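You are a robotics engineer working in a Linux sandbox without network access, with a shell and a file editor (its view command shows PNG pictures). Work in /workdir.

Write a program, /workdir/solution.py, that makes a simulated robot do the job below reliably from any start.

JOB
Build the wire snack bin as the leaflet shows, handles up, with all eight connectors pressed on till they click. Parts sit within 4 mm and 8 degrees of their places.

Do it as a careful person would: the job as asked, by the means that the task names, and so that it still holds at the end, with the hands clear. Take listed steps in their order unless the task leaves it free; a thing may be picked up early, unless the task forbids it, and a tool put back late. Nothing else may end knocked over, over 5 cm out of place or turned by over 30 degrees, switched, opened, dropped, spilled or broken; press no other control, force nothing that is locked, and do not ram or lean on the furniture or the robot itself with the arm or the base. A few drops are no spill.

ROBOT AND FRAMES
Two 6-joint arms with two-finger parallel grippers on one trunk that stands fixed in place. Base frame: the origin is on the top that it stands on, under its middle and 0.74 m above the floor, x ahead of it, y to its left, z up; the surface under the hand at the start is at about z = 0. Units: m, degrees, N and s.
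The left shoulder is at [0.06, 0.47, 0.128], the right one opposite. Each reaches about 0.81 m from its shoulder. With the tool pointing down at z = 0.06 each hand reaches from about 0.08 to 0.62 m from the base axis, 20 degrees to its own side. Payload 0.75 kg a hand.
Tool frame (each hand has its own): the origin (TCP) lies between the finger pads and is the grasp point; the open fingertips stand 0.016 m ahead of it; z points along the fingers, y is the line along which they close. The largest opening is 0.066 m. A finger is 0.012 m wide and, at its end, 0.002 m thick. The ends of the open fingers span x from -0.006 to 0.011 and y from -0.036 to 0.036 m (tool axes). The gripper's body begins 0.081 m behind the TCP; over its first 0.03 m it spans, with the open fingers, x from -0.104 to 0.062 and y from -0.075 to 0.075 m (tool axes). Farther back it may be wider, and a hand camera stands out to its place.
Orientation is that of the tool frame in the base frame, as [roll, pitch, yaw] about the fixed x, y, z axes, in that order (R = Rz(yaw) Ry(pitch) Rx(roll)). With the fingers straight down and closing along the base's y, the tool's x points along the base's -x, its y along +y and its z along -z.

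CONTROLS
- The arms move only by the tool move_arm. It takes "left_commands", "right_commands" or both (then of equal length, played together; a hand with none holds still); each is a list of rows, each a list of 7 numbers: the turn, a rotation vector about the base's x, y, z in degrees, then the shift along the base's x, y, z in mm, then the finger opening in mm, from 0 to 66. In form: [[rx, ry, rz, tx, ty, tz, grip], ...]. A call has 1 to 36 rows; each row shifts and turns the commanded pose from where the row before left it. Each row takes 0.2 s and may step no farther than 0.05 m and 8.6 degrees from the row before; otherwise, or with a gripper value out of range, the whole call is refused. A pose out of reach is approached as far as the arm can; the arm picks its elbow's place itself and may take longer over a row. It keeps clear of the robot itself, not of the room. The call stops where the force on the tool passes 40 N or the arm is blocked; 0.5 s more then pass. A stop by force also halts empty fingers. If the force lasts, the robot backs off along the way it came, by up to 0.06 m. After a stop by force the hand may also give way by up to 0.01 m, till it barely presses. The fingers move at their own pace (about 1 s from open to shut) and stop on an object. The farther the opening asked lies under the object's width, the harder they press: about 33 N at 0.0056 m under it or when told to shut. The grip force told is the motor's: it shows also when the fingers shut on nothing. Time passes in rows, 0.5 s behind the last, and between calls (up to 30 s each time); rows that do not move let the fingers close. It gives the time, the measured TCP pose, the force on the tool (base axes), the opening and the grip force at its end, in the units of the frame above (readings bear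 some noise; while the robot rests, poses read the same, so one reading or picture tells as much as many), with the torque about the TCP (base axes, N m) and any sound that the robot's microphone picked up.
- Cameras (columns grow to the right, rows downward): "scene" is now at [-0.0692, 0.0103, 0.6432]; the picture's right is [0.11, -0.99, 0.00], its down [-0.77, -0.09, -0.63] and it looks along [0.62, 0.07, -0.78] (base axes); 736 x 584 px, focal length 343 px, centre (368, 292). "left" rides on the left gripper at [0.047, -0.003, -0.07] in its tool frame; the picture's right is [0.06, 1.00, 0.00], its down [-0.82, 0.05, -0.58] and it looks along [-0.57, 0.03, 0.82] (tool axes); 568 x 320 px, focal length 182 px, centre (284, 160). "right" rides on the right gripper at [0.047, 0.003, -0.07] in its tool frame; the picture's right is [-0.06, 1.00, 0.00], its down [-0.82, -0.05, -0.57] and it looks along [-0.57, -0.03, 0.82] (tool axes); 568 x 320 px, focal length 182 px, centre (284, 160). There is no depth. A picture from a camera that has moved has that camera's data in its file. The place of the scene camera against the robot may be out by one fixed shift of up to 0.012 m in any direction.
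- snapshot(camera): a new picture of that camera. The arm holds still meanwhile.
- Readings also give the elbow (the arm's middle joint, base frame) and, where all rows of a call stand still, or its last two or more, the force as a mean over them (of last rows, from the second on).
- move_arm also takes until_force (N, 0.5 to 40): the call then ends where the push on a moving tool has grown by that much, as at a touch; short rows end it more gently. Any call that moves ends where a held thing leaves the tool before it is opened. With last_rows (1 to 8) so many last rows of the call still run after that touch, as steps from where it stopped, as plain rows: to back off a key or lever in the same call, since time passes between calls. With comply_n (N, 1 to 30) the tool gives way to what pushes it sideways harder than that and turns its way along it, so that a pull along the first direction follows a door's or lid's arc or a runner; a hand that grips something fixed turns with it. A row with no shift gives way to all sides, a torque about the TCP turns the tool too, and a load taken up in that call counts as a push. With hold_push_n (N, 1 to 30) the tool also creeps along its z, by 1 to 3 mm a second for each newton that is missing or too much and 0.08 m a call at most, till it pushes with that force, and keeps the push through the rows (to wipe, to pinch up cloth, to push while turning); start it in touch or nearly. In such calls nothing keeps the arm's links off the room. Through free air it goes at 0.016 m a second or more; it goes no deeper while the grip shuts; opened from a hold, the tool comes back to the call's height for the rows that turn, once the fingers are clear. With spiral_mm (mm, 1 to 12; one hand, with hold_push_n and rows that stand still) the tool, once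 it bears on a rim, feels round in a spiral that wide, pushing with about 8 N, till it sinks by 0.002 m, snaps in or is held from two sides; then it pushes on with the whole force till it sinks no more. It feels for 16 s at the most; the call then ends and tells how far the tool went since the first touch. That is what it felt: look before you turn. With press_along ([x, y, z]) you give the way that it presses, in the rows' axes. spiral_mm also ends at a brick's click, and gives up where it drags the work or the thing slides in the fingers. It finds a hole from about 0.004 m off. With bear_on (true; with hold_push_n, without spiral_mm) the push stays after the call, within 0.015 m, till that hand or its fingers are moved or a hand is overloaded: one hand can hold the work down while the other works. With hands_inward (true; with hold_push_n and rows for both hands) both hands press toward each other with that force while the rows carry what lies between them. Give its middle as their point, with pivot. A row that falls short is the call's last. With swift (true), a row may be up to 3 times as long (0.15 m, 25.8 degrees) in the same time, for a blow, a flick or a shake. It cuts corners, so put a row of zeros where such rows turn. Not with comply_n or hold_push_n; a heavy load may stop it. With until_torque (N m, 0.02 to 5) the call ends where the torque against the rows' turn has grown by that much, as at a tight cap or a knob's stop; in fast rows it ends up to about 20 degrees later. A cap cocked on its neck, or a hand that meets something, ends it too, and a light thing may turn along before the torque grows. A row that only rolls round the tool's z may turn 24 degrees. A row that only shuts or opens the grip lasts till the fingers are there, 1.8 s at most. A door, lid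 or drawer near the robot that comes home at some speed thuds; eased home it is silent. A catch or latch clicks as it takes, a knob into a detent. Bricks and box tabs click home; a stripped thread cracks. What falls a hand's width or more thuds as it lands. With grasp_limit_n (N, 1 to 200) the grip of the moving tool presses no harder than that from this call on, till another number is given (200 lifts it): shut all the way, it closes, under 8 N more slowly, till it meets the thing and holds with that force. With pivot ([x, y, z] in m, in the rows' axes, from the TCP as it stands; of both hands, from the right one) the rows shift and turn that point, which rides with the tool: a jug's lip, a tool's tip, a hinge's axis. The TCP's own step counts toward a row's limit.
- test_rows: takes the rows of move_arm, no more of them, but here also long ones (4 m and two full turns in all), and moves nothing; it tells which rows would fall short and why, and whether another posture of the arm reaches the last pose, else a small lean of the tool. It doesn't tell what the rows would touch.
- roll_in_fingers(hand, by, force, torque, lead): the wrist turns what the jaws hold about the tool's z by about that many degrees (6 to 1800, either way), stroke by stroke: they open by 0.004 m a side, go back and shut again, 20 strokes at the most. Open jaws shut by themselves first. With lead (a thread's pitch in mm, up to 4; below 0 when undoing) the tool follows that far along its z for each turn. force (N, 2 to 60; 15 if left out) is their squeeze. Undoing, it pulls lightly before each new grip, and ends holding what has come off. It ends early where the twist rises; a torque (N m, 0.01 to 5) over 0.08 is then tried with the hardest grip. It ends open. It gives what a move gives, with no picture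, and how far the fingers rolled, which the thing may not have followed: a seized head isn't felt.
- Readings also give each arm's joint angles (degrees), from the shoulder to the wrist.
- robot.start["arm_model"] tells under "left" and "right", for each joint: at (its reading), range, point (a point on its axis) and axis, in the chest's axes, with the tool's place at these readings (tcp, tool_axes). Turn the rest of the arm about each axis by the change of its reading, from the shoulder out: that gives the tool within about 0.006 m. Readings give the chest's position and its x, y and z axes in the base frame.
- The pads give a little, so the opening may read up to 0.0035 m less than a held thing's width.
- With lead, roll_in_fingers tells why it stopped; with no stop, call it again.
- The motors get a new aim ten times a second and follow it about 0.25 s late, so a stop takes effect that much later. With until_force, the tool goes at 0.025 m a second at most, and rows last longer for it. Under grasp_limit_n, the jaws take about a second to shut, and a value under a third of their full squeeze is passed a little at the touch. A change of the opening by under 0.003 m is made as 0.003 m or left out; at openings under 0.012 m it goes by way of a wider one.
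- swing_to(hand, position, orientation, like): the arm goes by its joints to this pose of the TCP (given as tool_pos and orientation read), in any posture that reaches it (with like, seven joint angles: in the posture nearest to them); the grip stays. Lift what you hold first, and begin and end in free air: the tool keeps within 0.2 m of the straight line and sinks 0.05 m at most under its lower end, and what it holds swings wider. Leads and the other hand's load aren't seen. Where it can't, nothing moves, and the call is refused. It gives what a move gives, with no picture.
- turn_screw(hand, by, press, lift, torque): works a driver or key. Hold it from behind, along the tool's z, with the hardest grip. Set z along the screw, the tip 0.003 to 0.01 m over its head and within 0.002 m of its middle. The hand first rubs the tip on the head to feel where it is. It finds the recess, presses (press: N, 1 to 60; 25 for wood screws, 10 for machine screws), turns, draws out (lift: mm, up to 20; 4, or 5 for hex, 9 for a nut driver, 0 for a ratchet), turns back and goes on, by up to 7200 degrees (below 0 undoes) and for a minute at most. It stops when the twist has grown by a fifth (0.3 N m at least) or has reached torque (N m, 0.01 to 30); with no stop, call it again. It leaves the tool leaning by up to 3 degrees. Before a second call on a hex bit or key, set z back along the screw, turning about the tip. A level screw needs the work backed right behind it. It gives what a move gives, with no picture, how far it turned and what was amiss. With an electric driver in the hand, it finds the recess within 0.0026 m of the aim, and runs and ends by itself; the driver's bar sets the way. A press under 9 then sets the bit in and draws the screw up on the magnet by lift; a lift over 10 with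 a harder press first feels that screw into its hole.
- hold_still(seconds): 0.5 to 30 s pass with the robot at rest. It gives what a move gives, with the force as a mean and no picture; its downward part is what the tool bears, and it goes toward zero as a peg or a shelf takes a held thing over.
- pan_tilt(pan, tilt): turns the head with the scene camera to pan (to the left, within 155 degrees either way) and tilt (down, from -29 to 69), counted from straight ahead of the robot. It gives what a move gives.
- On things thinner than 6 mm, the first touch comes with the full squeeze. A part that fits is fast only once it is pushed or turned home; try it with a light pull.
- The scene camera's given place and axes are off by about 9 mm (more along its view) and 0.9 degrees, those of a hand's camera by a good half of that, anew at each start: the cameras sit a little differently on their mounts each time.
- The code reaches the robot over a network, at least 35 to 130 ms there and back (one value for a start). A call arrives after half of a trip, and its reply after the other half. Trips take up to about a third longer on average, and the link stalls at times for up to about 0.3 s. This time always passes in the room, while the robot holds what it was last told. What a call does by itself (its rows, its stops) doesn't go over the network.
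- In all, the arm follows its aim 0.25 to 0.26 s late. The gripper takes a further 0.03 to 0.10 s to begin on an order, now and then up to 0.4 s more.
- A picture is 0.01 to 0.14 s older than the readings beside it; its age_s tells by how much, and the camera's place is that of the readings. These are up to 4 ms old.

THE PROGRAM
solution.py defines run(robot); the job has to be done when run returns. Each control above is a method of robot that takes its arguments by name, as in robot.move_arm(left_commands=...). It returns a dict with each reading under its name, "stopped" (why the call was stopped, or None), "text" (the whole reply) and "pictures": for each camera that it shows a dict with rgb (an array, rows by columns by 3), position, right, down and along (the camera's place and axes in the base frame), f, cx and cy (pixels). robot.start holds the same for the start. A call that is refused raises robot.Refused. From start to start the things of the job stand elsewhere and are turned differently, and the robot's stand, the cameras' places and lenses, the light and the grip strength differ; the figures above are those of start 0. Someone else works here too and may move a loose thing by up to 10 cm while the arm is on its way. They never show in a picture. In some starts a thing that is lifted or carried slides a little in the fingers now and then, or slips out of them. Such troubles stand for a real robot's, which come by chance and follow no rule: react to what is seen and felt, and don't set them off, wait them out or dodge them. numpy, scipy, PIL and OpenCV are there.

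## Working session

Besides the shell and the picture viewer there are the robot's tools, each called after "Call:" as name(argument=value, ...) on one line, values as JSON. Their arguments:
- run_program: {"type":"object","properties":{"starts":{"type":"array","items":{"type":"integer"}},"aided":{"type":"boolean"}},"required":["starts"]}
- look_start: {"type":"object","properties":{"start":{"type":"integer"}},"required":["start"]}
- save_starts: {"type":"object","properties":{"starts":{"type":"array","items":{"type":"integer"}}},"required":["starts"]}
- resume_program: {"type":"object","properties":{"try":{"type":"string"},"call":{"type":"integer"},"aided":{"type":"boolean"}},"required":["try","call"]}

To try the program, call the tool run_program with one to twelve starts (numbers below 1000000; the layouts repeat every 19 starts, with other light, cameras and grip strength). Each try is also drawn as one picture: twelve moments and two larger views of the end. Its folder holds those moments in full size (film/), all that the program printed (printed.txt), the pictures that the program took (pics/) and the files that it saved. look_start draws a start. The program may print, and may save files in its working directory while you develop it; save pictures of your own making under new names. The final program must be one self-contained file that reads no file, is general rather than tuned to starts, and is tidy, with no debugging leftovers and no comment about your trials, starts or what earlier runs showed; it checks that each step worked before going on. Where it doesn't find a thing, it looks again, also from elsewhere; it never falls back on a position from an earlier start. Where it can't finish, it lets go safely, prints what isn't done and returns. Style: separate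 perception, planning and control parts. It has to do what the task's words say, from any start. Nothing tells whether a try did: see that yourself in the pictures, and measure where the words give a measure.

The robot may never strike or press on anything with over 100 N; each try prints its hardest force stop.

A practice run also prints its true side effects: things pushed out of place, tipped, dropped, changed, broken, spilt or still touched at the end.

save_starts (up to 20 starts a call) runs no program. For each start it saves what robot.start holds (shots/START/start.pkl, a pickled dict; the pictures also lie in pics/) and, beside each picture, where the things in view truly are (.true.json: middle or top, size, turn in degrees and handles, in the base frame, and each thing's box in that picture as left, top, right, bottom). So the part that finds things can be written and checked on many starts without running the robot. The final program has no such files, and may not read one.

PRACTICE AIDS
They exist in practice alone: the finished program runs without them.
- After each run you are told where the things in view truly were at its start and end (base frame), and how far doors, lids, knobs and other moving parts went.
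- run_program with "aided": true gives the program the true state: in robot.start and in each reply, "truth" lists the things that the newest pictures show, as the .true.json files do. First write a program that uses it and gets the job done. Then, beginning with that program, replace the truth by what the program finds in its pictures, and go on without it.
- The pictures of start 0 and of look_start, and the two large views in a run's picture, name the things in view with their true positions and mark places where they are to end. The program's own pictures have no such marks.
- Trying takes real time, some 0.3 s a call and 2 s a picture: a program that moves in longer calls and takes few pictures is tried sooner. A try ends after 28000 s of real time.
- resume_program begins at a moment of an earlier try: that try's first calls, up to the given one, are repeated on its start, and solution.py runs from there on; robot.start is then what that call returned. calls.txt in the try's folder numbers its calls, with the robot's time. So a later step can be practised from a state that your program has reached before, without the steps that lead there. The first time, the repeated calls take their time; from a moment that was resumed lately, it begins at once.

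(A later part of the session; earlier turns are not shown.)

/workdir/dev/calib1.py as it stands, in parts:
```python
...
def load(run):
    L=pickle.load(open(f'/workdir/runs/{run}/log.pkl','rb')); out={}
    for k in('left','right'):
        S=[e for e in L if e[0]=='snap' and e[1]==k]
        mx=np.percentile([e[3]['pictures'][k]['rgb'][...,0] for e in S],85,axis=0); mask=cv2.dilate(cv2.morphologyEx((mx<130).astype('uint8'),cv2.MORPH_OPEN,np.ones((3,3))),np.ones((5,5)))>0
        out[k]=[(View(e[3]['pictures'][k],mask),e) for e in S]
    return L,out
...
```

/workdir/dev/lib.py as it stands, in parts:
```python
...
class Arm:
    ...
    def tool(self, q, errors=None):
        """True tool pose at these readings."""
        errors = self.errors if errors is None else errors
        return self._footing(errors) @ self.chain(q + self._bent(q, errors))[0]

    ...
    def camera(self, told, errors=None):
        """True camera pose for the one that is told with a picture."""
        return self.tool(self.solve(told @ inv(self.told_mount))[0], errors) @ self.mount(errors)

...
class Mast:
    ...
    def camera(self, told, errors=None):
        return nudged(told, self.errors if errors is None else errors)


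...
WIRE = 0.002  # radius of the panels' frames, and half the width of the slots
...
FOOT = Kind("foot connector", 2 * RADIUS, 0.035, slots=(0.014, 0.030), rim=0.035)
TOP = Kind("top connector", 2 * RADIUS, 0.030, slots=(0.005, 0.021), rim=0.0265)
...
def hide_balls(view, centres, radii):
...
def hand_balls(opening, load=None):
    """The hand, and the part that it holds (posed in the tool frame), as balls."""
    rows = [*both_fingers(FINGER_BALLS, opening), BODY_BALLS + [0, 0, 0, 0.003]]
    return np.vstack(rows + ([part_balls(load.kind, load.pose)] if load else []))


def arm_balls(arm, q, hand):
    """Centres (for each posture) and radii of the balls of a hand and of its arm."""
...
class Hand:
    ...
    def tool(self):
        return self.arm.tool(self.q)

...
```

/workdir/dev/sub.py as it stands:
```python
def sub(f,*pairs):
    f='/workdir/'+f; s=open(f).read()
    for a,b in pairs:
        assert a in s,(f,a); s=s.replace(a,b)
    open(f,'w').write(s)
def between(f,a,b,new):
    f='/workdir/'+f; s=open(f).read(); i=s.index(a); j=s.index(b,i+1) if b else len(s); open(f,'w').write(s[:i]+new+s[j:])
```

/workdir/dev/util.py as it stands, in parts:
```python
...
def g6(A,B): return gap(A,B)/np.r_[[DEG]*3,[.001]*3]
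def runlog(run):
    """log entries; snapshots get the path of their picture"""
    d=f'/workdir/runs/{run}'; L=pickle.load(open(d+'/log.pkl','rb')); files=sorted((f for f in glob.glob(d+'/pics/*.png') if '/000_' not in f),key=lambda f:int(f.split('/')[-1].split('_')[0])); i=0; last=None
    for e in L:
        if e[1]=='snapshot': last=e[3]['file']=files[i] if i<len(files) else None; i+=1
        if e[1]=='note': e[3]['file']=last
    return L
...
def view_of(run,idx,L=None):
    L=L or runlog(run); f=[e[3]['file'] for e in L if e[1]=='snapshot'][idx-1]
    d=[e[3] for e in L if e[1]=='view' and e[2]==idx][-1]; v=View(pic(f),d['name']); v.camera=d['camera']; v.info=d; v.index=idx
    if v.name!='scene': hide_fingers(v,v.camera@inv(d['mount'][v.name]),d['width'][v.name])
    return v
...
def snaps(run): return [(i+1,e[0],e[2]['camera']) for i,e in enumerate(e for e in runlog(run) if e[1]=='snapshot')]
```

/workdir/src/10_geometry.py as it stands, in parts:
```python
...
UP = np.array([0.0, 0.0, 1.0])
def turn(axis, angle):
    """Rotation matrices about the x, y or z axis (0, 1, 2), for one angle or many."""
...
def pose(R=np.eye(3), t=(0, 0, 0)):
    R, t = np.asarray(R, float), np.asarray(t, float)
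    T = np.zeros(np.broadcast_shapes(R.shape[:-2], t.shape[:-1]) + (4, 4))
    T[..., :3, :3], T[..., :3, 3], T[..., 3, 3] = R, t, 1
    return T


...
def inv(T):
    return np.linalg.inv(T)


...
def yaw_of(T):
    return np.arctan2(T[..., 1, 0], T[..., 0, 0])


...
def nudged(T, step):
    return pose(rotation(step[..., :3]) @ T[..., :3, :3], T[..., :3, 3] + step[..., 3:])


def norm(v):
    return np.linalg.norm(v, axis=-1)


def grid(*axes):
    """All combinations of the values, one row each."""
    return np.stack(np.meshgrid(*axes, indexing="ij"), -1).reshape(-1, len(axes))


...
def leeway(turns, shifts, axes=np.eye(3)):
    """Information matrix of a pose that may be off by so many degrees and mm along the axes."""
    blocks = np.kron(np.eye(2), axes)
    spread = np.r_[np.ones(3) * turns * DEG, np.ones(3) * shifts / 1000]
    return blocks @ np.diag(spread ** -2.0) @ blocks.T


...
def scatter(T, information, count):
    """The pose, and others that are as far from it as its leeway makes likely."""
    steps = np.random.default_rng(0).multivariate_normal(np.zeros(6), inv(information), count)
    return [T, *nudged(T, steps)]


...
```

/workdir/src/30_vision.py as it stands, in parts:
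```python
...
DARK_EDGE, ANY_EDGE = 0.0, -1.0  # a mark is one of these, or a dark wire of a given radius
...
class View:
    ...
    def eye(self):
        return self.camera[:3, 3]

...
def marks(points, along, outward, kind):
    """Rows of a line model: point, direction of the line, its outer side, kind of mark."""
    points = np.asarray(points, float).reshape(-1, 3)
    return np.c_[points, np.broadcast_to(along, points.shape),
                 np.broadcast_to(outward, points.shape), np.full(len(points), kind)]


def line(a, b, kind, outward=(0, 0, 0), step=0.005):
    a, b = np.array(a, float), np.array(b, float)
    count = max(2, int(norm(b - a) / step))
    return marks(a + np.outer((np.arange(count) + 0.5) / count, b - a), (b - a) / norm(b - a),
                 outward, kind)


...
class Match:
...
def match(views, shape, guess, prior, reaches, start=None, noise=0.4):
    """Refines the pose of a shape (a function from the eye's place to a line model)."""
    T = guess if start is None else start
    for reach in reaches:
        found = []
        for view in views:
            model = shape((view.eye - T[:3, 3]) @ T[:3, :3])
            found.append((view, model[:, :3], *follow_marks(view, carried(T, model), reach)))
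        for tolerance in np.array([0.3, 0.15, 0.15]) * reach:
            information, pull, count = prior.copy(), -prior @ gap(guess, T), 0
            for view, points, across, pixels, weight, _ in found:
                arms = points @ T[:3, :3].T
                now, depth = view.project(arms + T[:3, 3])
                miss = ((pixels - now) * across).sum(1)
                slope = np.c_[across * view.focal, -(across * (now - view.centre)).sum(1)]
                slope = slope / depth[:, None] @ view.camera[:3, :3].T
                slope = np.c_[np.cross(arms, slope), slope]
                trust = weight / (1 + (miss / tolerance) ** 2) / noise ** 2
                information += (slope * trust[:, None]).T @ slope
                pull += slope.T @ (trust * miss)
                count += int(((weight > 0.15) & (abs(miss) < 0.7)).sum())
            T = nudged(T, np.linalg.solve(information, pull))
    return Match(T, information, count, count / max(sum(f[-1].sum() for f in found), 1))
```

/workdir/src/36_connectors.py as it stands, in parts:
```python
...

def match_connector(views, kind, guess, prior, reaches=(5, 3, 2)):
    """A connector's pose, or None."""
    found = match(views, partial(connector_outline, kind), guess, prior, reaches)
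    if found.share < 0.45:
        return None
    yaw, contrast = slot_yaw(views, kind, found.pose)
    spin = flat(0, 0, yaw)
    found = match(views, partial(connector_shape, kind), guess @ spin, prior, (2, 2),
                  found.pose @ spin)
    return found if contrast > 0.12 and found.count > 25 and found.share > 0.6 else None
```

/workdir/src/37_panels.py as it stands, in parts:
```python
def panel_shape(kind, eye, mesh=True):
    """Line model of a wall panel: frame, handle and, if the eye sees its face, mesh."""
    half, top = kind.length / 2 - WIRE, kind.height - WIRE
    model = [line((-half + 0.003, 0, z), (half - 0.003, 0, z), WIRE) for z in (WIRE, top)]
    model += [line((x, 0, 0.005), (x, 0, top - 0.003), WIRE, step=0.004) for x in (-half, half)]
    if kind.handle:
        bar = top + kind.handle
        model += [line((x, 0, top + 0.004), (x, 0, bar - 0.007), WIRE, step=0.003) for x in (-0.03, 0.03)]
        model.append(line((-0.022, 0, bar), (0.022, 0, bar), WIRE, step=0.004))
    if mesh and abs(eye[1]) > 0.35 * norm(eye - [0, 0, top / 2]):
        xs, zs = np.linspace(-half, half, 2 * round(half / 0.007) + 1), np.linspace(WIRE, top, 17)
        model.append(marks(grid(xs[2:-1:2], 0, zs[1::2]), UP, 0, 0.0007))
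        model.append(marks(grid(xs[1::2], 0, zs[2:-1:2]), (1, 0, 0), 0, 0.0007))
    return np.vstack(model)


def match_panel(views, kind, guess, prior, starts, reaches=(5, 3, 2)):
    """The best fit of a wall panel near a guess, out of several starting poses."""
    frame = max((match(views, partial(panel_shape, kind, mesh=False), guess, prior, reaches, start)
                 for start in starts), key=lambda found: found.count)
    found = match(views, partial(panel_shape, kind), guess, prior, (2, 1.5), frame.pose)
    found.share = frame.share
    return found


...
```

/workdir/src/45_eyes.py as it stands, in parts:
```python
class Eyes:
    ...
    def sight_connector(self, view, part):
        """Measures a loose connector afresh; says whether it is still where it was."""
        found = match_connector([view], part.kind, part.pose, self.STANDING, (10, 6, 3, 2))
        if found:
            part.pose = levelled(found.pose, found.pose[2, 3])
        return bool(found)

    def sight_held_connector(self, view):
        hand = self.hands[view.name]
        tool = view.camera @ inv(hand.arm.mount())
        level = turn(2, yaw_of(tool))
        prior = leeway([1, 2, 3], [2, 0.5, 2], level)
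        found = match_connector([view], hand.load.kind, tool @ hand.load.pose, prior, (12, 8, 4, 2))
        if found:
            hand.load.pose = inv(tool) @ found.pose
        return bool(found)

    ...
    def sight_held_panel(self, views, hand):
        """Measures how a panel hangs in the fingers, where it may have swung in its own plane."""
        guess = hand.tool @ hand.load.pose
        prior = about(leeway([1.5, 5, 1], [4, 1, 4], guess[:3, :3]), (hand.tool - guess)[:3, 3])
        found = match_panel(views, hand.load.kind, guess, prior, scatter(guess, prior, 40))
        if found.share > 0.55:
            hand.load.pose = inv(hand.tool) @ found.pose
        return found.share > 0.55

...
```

View /tmp/a.png

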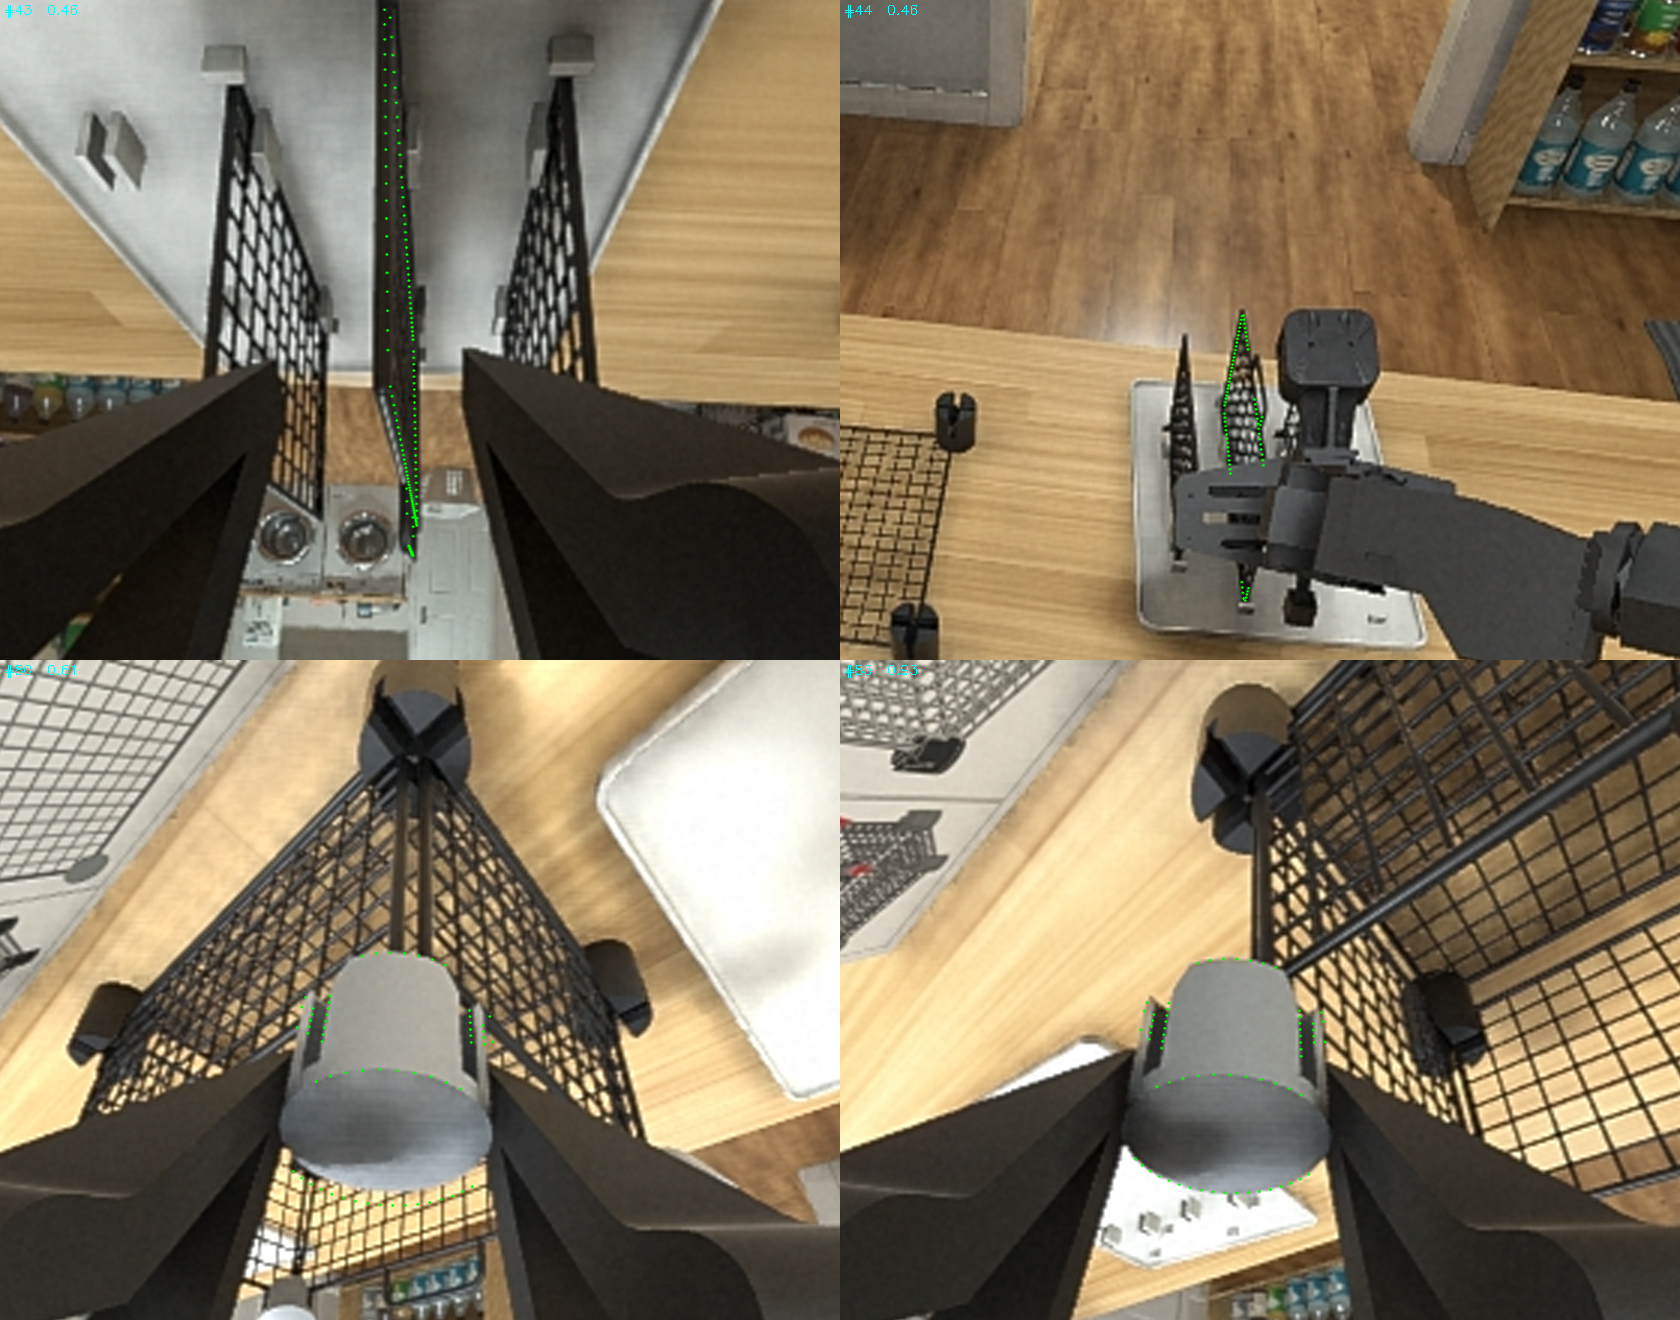

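```bash
cd /workdir
python - <<'P'
import sys; sys.path.insert(0,'dev')
from sub import *
between('src/37_panels.py','def panel_shape','def match_panel','''def panel_outline(kind, eye):
    """Line model of a wall panel seen nearly edge-on, when it looks like one dark band."""
    half, top = kind.length / 2 - WIRE, kind.height - WIRE
    corners = np.array([[-half, 0, WIRE], [half, 0, WIRE], [half, 0, top], [-half, 0, top]])
    model = [np.zeros((0, 10))]
    for a, b, side in ((corners[i - 1], corners[i], side) for i in range(4) for side in (-1, 1)):
        out = side * np.cross(b - a, eye - a)
        out /= norm(out) + 1e-12
        if ((corners - eye) @ out / norm(corners - eye) < 0.5 * WIRE / norm(a - eye)).all():
            edge = line(a + WIRE * out, b + WIRE * out, DARK_EDGE, out)
            model.append(edge[(abs(edge[:, 0]) > 0.04) | (edge[:, 2] < 0.05) | (kind.handle == 0)])
    return np.vstack(model)


def panel_shape(kind, eye, mesh=True):
    """Line model of a wall panel: frame, handle and, if the eye sees its face, mesh."""
    half, top = kind.length / 2 - WIRE, kind.height - WIRE
    facing = abs(eye[1]) / norm(eye - [0, 0, top / 2])
    if facing < 0.15:
        return panel_outline(kind, eye)
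    model = [line((-half + 0.003, 0, z), (half - 0.003, 0, z), WIRE) for z in (WIRE, top)]
    model += [line((x, 0, 0.005), (x, 0, top - 0.003), WIRE, step=0.004) for x in (-half, half)]
    if kind.handle:
        bar = top + kind.handle
        model += [line((x, 0, top + 0.004), (x, 0, bar - 0.007), WIRE, step=0.003) for x in (-0.03, 0.03)]
        model.append(line((-0.022, 0, bar), (0.022, 0, bar), WIRE, step=0.004))
    if mesh and facing > 0.35:
        xs, zs = np.linspace(-half, half, 2 * round(half / 0.007) + 1), np.linspace(WIRE, top, 17)
        model.append(marks(grid(xs[2:-1:2], 0, zs[1::2]), UP, 0, 0.0007))
        model.append(marks(grid(xs[1::2], 0, zs[2:-1:2]), (1, 0, 0), 0, 0.0007))
    return np.vstack(model)


''')
sub('src/30_vision.py',('''    return Match(T, information, count, count / max(sum(f[-1].sum() for f in found), 1))
''','''    return Match(T, information, count, count / max(sum(f[-1].sum() for f in found), 1))


def best_match(views, shape, guess, prior, reaches, starts):
    """The best of the matches that begin at several poses."""
    return max((match(views, shape, guess, prior, reaches, start) for start in starts),
               key=lambda found: found.share * np.sqrt(found.count))
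'''))
sub('src/37_panels.py',('''    frame = max((match(views, partial(panel_shape, kind, mesh=False), guess, prior, reaches, start)
                 for start in starts), key=lambda found: found.count)
''','''    frame = best_match(views, partial(panel_shape, kind, mesh=False), guess, prior, reaches, starts)
'''))
sub('src/36_connectors.py',('''def match_connector(views, kind, guess, prior, reaches=(5, 3, 2)):
    """A connector's pose, or None."""
    found = match(views, partial(connector_outline, kind), guess, prior, reaches)
''','''def match_connector(views, kind, guess, prior, tries=0):
    """A connector's pose, or None."""
    found = best_match(views, partial(connector_outline, kind), guess, prior, (5, 3, 2),
                       scatter(guess, prior, tries))
'''))
sub('src/45_eyes.py',("part.pose, self.STANDING, (10, 6, 3, 2))","part.pose, self.STANDING, 20)"),("prior, (12, 8, 4, 2))","prior, 40)"),
("prior = leeway([1, 2, 3], [2, 0.5, 2], level)","prior = leeway([1, 3, 3], [2.5, 0.5, 2.5], level)"))
sub('src/10_geometry.py',("    return [T, *nudged(T, steps)]","    return [T, *(nudged(T, step) for step in steps)]"))
P
dev/build.sh lib; cat > dev/t_held.py <<'E'
import sys; sys.path.insert(0,'/workdir/dev')
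from util import *
class H: pass
def eyes_at(run,idx,L):
    v=view_of(run,idx,L); return v
for run in sys.argv[1:]:
    L=runlog(run)
    for i,n,cam in snaps(run):
        if cam!='left': continue
        d=[e[3] for e in L if e[1]=='view' and e[2]==i][0]
        if not d['load']['left'] or 'conn' not in d['load']['left'][0]: continue
        v=view_of(run,i,L); kind=FOOT if 'foot' in d['load']['left'][0] else TOP; tool=v.camera@inv(v.info['mount']['left']); g=tool@d['load']['left'][1]
        prior=leeway([1,3,3],[2.5,.5,2.5],turn(2,yaw_of(tool))); t0=time.time(); f=match_connector([v],kind,g,prior,40)
        print(run,i,kind.name,f and ('%.2f'%f.share,g6(g,f.pose)),'%.1f'%(time.time()-t0))
E
python dev/t_held.py 010_start1 010_start7; python - <<'P'
import sys; sys.path.insert(0,'/workdir/dev')
from util import *
for run in '010_start7','010_start1':
    L=runlog(run); S=snaps(run)
    for (i,n,cam),(i2,n2,cam2) in zip(S,S[1:]):
        if (cam,cam2)==('right','scene') and n2==n+1:
            ms=[e[3] for e in L if e[1]=='match' and e[2]==i]; V=[view_of(run,i,L),view_of(run,i2,L)]
            ck=max((f for f in glob.glob(f'runs/{run}/ck_*.pkl') if int(f.split('_')[-1][:-4])<n),key=lambda f:int(f.split('_')[-1][:-4])); b=pickle.load(open(ck,'rb'))
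            p=min(b.room.loose,key=lambda p:norm(p.pose[:3,3]-ms[-1]['pose'][:3,3]))
            hide_balls(V[1],*arm_balls(b.right.arm,V[1].info['q']['right'],hand_balls(.03)))
            prior=leeway([1,.4,.7],[2,2,2],p.pose[:3,:3]); o=[]
            for vs in V[:1],V:
                f=match_panel(vs,p.kind,p.pose,prior,scatter(p.pose,prior,8)); o+=['%.2f %d'%(f.share,f.count),g6(p.pose,f.pose)]
            print(run,i,p.kind.name,*o)
P
```

```text
010_start1 22 foot connector ('0.75', array([-0.44, -0.66, -0.03,  0.53, -0.64, -0.93])) 0.2
010_start1 27 foot connector ('0.75', array([-0.3 , -0.66,  5.17,  0.64, -0.22, -0.38])) 0.2
010_start1 29 foot connector ('0.83', array([-1.19,  0.04,  0.47,  0.25, -0.31, -0.53])) 0.2
010_start1 31 foot connector ('0.89', array([-1.61,  0.25, -0.43, -0.  ,  0.42, -0.34])) 0.2
010_start1 75 top connector ('0.87', array([ 0.24,  0.41,  1.5 ,  0.29, -0.04, -0.07])) 0.2
010_start1 78 top connector ('0.86', array([ 0.54,  0.16, -0.73, -0.88,  0.73, -0.13])) 0.2
010_start1 80 top connector ('0.84', array([ 0.29,  0.53, -0.03, -0.68,  0.54, -0.34])) 0.2
010_start1 83 top connector ('0.94', array([ 0.69,  0.3 ,  0.6 ,  0.34, -0.15, -0.58])) 0.2
010_start7 21 foot connector ('0.72', array([-0.37, -0.96, -0.64,  0.57, -0.42,  0.61])) 0.3
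010_start7 26 foot connector ('0.69', array([-0.17,  3.09, -0.81,  1.09,  0.67,  0.75])) 0.3
010_start7 29 foot connector ('0.76', array([-0.03,  0.04,  0.57, -0.34, -0.69,  0.22])) 0.3
010_start7 31 foot connector ('0.81', array([ 0.21, -2.1 , -0.17,  1.56, -0.52, -2.93])) 0.3
010_start7 33 long panel 0.76 65 [ 0.07 -0.09  0.19  0.71  0.41 -0.65] 0.79 149 [ 0.13 -0.23  0.19  2.03  0.52  0.04]
010_start7 43 long panel 0.75 77 [ 0.23 -0.11  0.19 -1.26 -0.26  0.77] 0.66 116 [-0.13 -0.53  0.12 -4.02 -0.93 -4.36]
010_start7 47 long panel 0.78 73 [ 0.07 -0.29  0.24 -1.51 -0.36 -3.29] 0.68 122 [ 0.04 -0.19  0.18 -3.19 -0.48 -2.72]
010_start7 51 long panel 0.77 82 [ 0.25 -0.07  0.22 -1.01 -0.07  0.96] 0.67 126 [-0.04 -0.33  0.15 -3.34 -0.65 -3.7 ]
010_start1 34 long panel 0.96 95 [-0.02  1.32  2.09  0.4   4.42 -1.7 ] 0.82 176 [-0.39 -0.2  -0.13 -0.64  0.59  1.42]
010_start1 44 long panel 0.77 85 [-0.06  0.26 -1.03  0.82 -1.31  6.14] 0.60 96 [-0.22  0.42 -0.94  2.23 -1.68  0.78]
010_start1 54 short panel 0.98 79 [-0.5   0.05  0.47 -0.72 -0.29  0.36] 0.90 135 [-0.55 -0.14  0.42 -3.12 -0.1  -1.7 ]
010_start1 64 short panel 0.97 82 [ 0.11  0.23  0.19  0.06  0.54 -0.41] 0.96 102 [ 0.13  0.25  0.2   0.84  0.45 -0.47]
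```

```bash
cd /workdir && wc -l src/* dev/* && cat dev/build.sh
```

```text
    12 src/00_head.py
   117 src/10_geometry.py
   146 src/20_arm.py
    56 src/25_parts.py
   161 src/30_vision.py
    33 src/32_fingers.py
    45 src/33_plan.py
    56 src/34_floor.py
    98 src/36_connectors.py
    54 src/37_panels.py
    69 src/40_calibration.py
   142 src/45_eyes.py
   379 src/50_planning.py
   112 src/60_control.py
   314 src/70_job.py
    32 dev/base.py
    13 dev/build.sh
    64 dev/calib1.py
    28 dev/calib2.py
    39 dev/calib3.py
    35 dev/exp1.py
    75 dev/expa.py
    11 dev/expb.py
    10 dev/expc.py
    38 dev/kin.py
  1818 dev/lib.py
    26 dev/rig.py
    26 dev/rooms.py
     7 dev/sub.py
    14 dev/t_held.py
    30 dev/t_plan.py
    17 dev/t_rack.py
    35 dev/t_site.py
    23 dev/t_why.py
    12 dev/tile.py
    59 dev/util.py
    72 dev/vis.py
    89 dev/wrap.py
  4367 total
#!/bin/bash
# build.sh            -> final solution.py
# build.sh dev/x.py   -> solution.py with the dev wrapper and an experiment
cd /workdir
python - "$@" <<'P'
import sys,glob
parts=[open(f).read().strip('\n') for f in sorted(glob.glob('src/*.py'))]
lib='\n\n\n'.join(parts)+'\n'
open('dev/lib.py','w').write(lib)
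if sys.argv[1:]==['lib']: sys.exit()
if sys.argv[1:]: lib+='\n\n'+'\n\n'.join(open(f).read() for f in sys.argv[1:]+['dev/wrap.py'])
open('solution.py','w').write(lib)
P
```

```bash
cd /workdir && cat src/00_head.py src/10_geometry.py src/20_arm.py src/25_parts.py
```

```text
"""Builds the wire snack bin."""

from copy import copy
from dataclasses import dataclass
from functools import partial
from itertools import product

import cv2
import numpy as np
from scipy.optimize import nnls
from scipy.spatial.distance import cdist
from scipy.spatial.transform import Rotation
# ---------------------------------------------------------------------------
# Geometry (metres and radians; a pose is a 4 x 4 matrix in the base frame)
# ---------------------------------------------------------------------------

DEG = np.pi / 180
UP = np.array([0.0, 0.0, 1.0])


def turn(axis, angle):
    """Rotation matrices about the x, y or z axis (0, 1, 2), for one angle or many."""
    angle = np.asarray(angle, float)
    i, j = (axis + 1) % 3, (axis + 2) % 3
    R = np.zeros(angle.shape + (3, 3))
    R[..., axis, axis] = 1
    R[..., i, i] = R[..., j, j] = np.cos(angle)
    R[..., j, i] = np.sin(angle)
    R[..., i, j] = -R[..., j, i]
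    return R


def rotation(vector):
    return Rotation.from_rotvec(vector).as_matrix()


def rotvec(R):
    return Rotation.from_matrix(R).as_rotvec()


def pose(R=np.eye(3), t=(0, 0, 0)):
    R, t = np.asarray(R, float), np.asarray(t, float)
    T = np.zeros(np.broadcast_shapes(R.shape[:-2], t.shape[:-1]) + (4, 4))
    T[..., :3, :3], T[..., :3, 3], T[..., 3, 3] = R, t, 1
    return T


def flat(x, y, yaw, z=0.0):
    """Pose of an upright thing."""
    return pose(turn(2, yaw), np.stack(np.broadcast_arrays(x, y, z), -1))


def shift(x=0.0, y=0.0, z=0.0):
    return pose(t=(x, y, z))


def inv(T):
    return np.linalg.inv(T)


def place(T, points):
    """Points (n, 3) carried by one pose or by many."""
    return points @ np.swapaxes(T[..., :3, :3], -1, -2) + T[..., None, :3, 3]


def yaw_of(T):
    return np.arctan2(T[..., 1, 0], T[..., 0, 0])


def lean_of(T):
    return np.arccos(np.clip(T[..., 2, 2], -1, 1))


def levelled(T, z=0.0):
    return flat(T[0, 3], T[1, 3], yaw_of(T), z)


def wrap(angle, period=2 * np.pi):
    return (angle + period / 2) % period - period / 2


def gap(A, B):
    """Turn (about its own origin) and shift that take pose A to pose B."""
    return np.concatenate([rotvec(B[..., :3, :3] @ np.swapaxes(A[..., :3, :3], -1, -2)),
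                           B[..., :3, 3] - A[..., :3, 3]], -1)


def nudged(T, step):
    return pose(rotation(step[..., :3]) @ T[..., :3, :3], T[..., :3, 3] + step[..., 3:])


def norm(v):
    return np.linalg.norm(v, axis=-1)


def grid(*axes):
    """All combinations of the values, one row each."""
    return np.stack(np.meshgrid(*axes, indexing="ij"), -1).reshape(-1, len(axes))


def span(reach, step):
    return np.arange(-reach, reach + step / 2, step)


def leeway(turns, shifts, axes=np.eye(3)):
    """Information matrix of a pose that may be off by so many degrees and mm along the axes."""
    blocks = np.kron(np.eye(2), axes)
    spread = np.r_[np.ones(3) * turns * DEG, np.ones(3) * shifts / 1000]
    return blocks @ np.diag(spread ** -2.0) @ blocks.T


def about(information, lever):
    """An information matrix that holds for a point at `lever` from a pose, for the pose itself."""
    carry = np.eye(6)
    carry[3:, :3] = np.cross(lever, np.eye(3))
    return carry.T @ information @ carry


def scatter(T, information, count):
    """The pose, and others that are as far from it as its leeway makes likely."""
    steps = np.random.default_rng(0).multivariate_normal(np.zeros(6), inv(information), count)
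    return [T, *(nudged(T, step) for step in steps)]


def pointing(heading, tilt):
    """Tool axes with the fingers down, tipped by `tilt` toward `heading`; the camera is below."""
    return turn(2, heading) @ turn(1, np.pi - np.asarray(tilt))


class Arm:
    """Kinematics of one arm: as the motors read it, and as it truly is after calibration."""

    # joint offsets (6), give under gravity (2), tilt (2) and shift (3) of its foot,
    # turn (3) and shift (3) of its camera: how large each may be
    SPREAD = np.r_[np.array([1.0, 1.0, 1.0, 3.0, 2.5, 2.0]) * DEG, [0.08 * DEG] * 2,
                   [0.5 * DEG] * 2, [0.004] * 3, [0.7 * DEG] * 3, [0.005] * 3]
    WEIGHTS = np.array([8.0, 5.0, 3.5, 6.0])  # N: upper arm, two halves of the forearm, hand
    LIVE = [0, 1, 3, 4, 5, 6]  # the readings list a joint that this arm lacks

    def __init__(self, start, side):
        model = start["arm_model"][side]
        points = np.array(model["point"])[self.LIVE] + start["chest position"]
        self.side = side
        self.shoulder = points[1]
        up = np.sign(model["axis"][0][2])
        self.signs = np.array([up, 1, 1, up, 1, up])
        self.limits = np.sort(np.array(model["range"])[self.LIVE] * self.signs[:, None]) * DEG
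        at = np.array(model["at"])[self.LIVE] * self.signs * DEG
        upper = (points[2] - points[1]) @ turn(2, at[0]) @ turn(1, at[1])
        self.upper = np.round(upper, 2) * [1, 0, 1]
        self.fore = round(norm(points[4] - points[2]), 2)
        self.hand = round(norm(np.array(model["tcp"]) + start["chest position"] - points[4]), 2)
        self.told_mount = inv(self.read_tool(start)) @ camera_pose(start["pictures"][side])
        self.mount_count = 1
        self.errors = np.zeros(len(self.SPREAD))

    def read_tool(self, reply):
        angles = reply[self.side + "_orientation"]
        return pose(Rotation.from_euler("xyz", angles, degrees=True).as_matrix(),
                    reply[self.side + "_tool_pos"])

    def read_joints(self, reply):
        """The rounded joint readings, refined by the reading of the tool's pose."""
        q = np.array(reply[self.side + "_joint angles"])[self.LIVE] * self.signs * DEG
        T = self.chain(q)[0]
        slope = self.jacobian(q, T[:3, 3])
        weighed = slope.T @ leeway(0.06, 0.2)
        return q + np.linalg.solve(weighed @ slope + np.eye(6) / (0.03 * DEG) ** 2,
                                   weighed @ gap(T, self.read_tool(reply)))

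    def chain(self, q):
        """Ideal tool pose, and a point on and the axis of each joint."""
        q = np.asarray(q)
        waist = turn(2, q[..., 0])
        fore = waist @ turn(1, q[..., 1] + q[..., 2])
        rolled = fore @ turn(2, q[..., 3])
        R = rolled @ turn(1, q[..., 4]) @ turn(2, q[..., 5])
        elbow = self.shoulder + waist @ turn(1, q[..., 1]) @ self.upper
        wrist = elbow + self.fore * fore[..., 2]
        root = np.broadcast_to(self.shoulder, elbow.shape)
        points = np.stack([root, root, elbow, wrist, wrist, wrist], -2)
        axes = np.stack([waist[..., 2], waist[..., 1], waist[..., 1], fore[..., 2],
                         rolled[..., 1], R[..., 2]], -2)
        return pose(R, wrist + self.hand * R[..., 2]), points, axes

    def solve(self, T, near=None):
        """Ideal joint angles for tool poses, and by how much (rad) they stay inside the limits."""
        d = T[..., :3, 3] - self.hand * T[..., :3, 2] - self.shoulder
        a, b, far = norm(self.upper), self.fore, norm(d)
        crook = np.arctan2(self.upper[0], self.upper[2])
        cosine = (far ** 2 - a * a - b * b) / (2 * a * b)
        bend = np.arccos(np.clip(cosine, -1, 1))
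        q0 = np.arctan2(d[..., 1], d[..., 0])
        q1 = (np.arctan2(norm(d[..., :2]), d[..., 2]) - crook
              - np.arctan2(b * np.sin(bend), a + b * np.cos(bend)))
        q2 = bend + crook
        W = np.swapaxes(turn(2, q0) @ turn(1, q1 + q2), -1, -2) @ T[..., :3, :3]
        q = np.stack([q0, q1, q2, np.arctan2(W[..., 1, 2], W[..., 0, 2]),
                      np.arccos(np.clip(W[..., 2, 2], -1, 1)),
                      np.arctan2(W[..., 2, 1], -W[..., 2, 0])], -1)
        if near is not None:
            q = near + wrap(q - near)
        room = np.minimum(q - self.limits[:, 0], self.limits[:, 1] - q).min(-1)
        stretch = np.where(cosine > 1, 1 - cosine, bend) - 8 * DEG
        return q, np.minimum(room, np.minimum(stretch, q[..., 4] - 10 * DEG))

    def jacobian(self, q, point):
        """Turn and shift of a point that rides on the tool, for each joint (6 x 6)."""
        _, points, axes = self.chain(q)
        return np.c_[axes, np.cross(axes, point - points)].T

    def gravity(self, q):
        """Torque of the arm's own weight on its shoulder and elbow."""
        T, points, axes = self.chain(q)
        root, elbow, wrist = points[..., 1, :], points[..., 2, :], points[..., 3, :]
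        centres = np.stack([0.3 * root + 0.7 * elbow, 0.7 * elbow + 0.3 * wrist,
                            0.2 * elbow + 0.8 * wrist, 0.55 * wrist + 0.45 * T[..., :3, 3]], -2)
        out = (centres * np.cross(axes[..., 1, :], UP)[..., None, :]).sum(-1)
        outs = (points[..., 1:3, :] * np.cross(axes[..., 1, :], UP)[..., None, :]).sum(-1)
        return np.stack([(out - outs[..., :1]) @ self.WEIGHTS,
                         (out - outs[..., 1:])[..., 1:] @ self.WEIGHTS[1:]], -1)

    def _bent(self, q, errors):
        bent = np.zeros(np.shape(q)) + errors[:6]
        bent[..., 1:3] += errors[6:8] * (self.gravity(q) - [6.0, 3.0])
        return bent

    def _footing(self, errors):
        R = turn(0, errors[8]) @ turn(1, errors[9])
        return pose(R, self.shoulder - R @ self.shoulder + errors[10:13])

    def tool(self, q, errors=None):
        """True tool pose at these readings."""
        errors = self.errors if errors is None else errors
        return self._footing(errors) @ self.chain(q + self._bent(q, errors))[0]

    def mount(self, errors=None):
        """True camera pose in the tool frame."""
        return nudged(self.told_mount, (self.errors if errors is None else errors)[13:])

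    def note_mount(self, tool, camera):
        """Averages the noise out of the told place of the camera on the hand."""
        self.mount_count += 1
        self.told_mount = nudged(self.told_mount,
                                 gap(self.told_mount, inv(tool) @ camera) / self.mount_count)

    def camera(self, told, errors=None):
        """True camera pose for the one that is told with a picture."""
        return self.tool(self.solve(told @ inv(self.told_mount))[0], errors) @ self.mount(errors)

    def joints(self, T, near=None):
        """Readings that put the true tool at T, and their room to the limits."""
        q, room = self.solve(inv(self._footing(self.errors)) @ T, near)
        q = q - self._bent(q, self.errors)
        inside = np.minimum(q - self.limits[:, 0], self.limits[:, 1] - q).min(-1)
        return q, np.minimum(room, np.minimum(inside, q[..., 2] - 20 * DEG))


class Mast:
    """The scene camera, whose told pose is off by a fixed turn and shift."""

    SPREAD = np.r_[[0.7 * DEG] * 3, [0.008] * 3]

    def __init__(self):
        self.errors = np.zeros(6)

    def camera(self, told, errors=None):
        return nudged(told, self.errors if errors is None else errors)


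def camera_pose(picture):
    axes = np.array([picture["right"], picture["down"], picture["along"]]).T
    return pose(Rotation.from_matrix(axes).as_matrix(), picture["position"])


# ---------------------------------------------------------------------------
# The kit and the hand (each part's frame lies in the middle of its underside)
# ---------------------------------------------------------------------------

STUDS = np.array([[0.11, 0.075, 0], [-0.11, 0.075, 0], [-0.11, -0.075, 0], [0.11, -0.075, 0]])
RADIUS = 0.018  # of the connectors and of the discs under the studs
DISC_HEIGHT = 0.006
STUD_HEIGHT = 0.016
WIRE = 0.002  # radius of the panels' frames, and half the width of the slots
TRAY = (0.27, 0.21, 0.011)
TRAY_FLOOR = 0.004
LEAFLET = (0.193, 0.42, 0.265)  # its board rises from the +x edge of its plate and leans back
LEAFLET_LEAN = 30 * DEG


@dataclass(frozen=True)
class Kind:
    name: str
    length: float
    height: float
    slots: tuple = ()  # of a connector: the heights between which their sides run straight
    rim: float = 0.0  # of a connector: the height of its cylinder
    handle: float = 0.0  # of a panel: how far it rises above the top edge


FOOT = Kind("foot connector", 2 * RADIUS, 0.035, slots=(0.014, 0.030), rim=0.035)
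TOP = Kind("top connector", 2 * RADIUS, 0.030, slots=(0.005, 0.021), rim=0.0265)
LONG = Kind("long panel", 0.214, 0.115, handle=0.023)
SHORT = Kind("short panel", 0.144, 0.115)


@dataclass(eq=False)
class Part:
    kind: Kind
    pose: np.ndarray


WIDEST = 0.066
# Balls (x, y, z, radius) in the tool frame; a finger's y counts outward from its pad.
FINGER_BALLS = np.array([
    [-1, 1, 14, 2], [6, 1, 14, 2], [-3, 4, 4, 4], [8, 4, 4, 4], [-5, 7, -8, 7], [10, 7, -8, 7],
    [-7, 12, -24, 11], [13, 12, -24, 11], [-10, 15, -44, 14], [20, 15, -44, 14],
    [-6, 14, -64, 14], [16, 14, -64, 14]]) / 1000
BODY_BALLS = np.array(
    [[x, y, -88, 17] for x in (-6, 16) for y in (-62, -31, 0, 31, 62)]
    + [[52, 0, -82, 14], [-82, -8, -116, 26], [-82, 8, -116, 26], [-45, 0, -122, 22],
       [0, 0, -120, 36], [0, 0, -160, 40], [0, 0, -200, 45]]) / 1000


def both_fingers(rows, opening):
    """Rows (x, y, z, ...) of one finger, set at this opening and mirrored for the other."""
    one = np.array(rows, float)
    one[:, 1] += opening / 2
    other = one.copy()
    other[:, 1] *= -1
    return one, other
```

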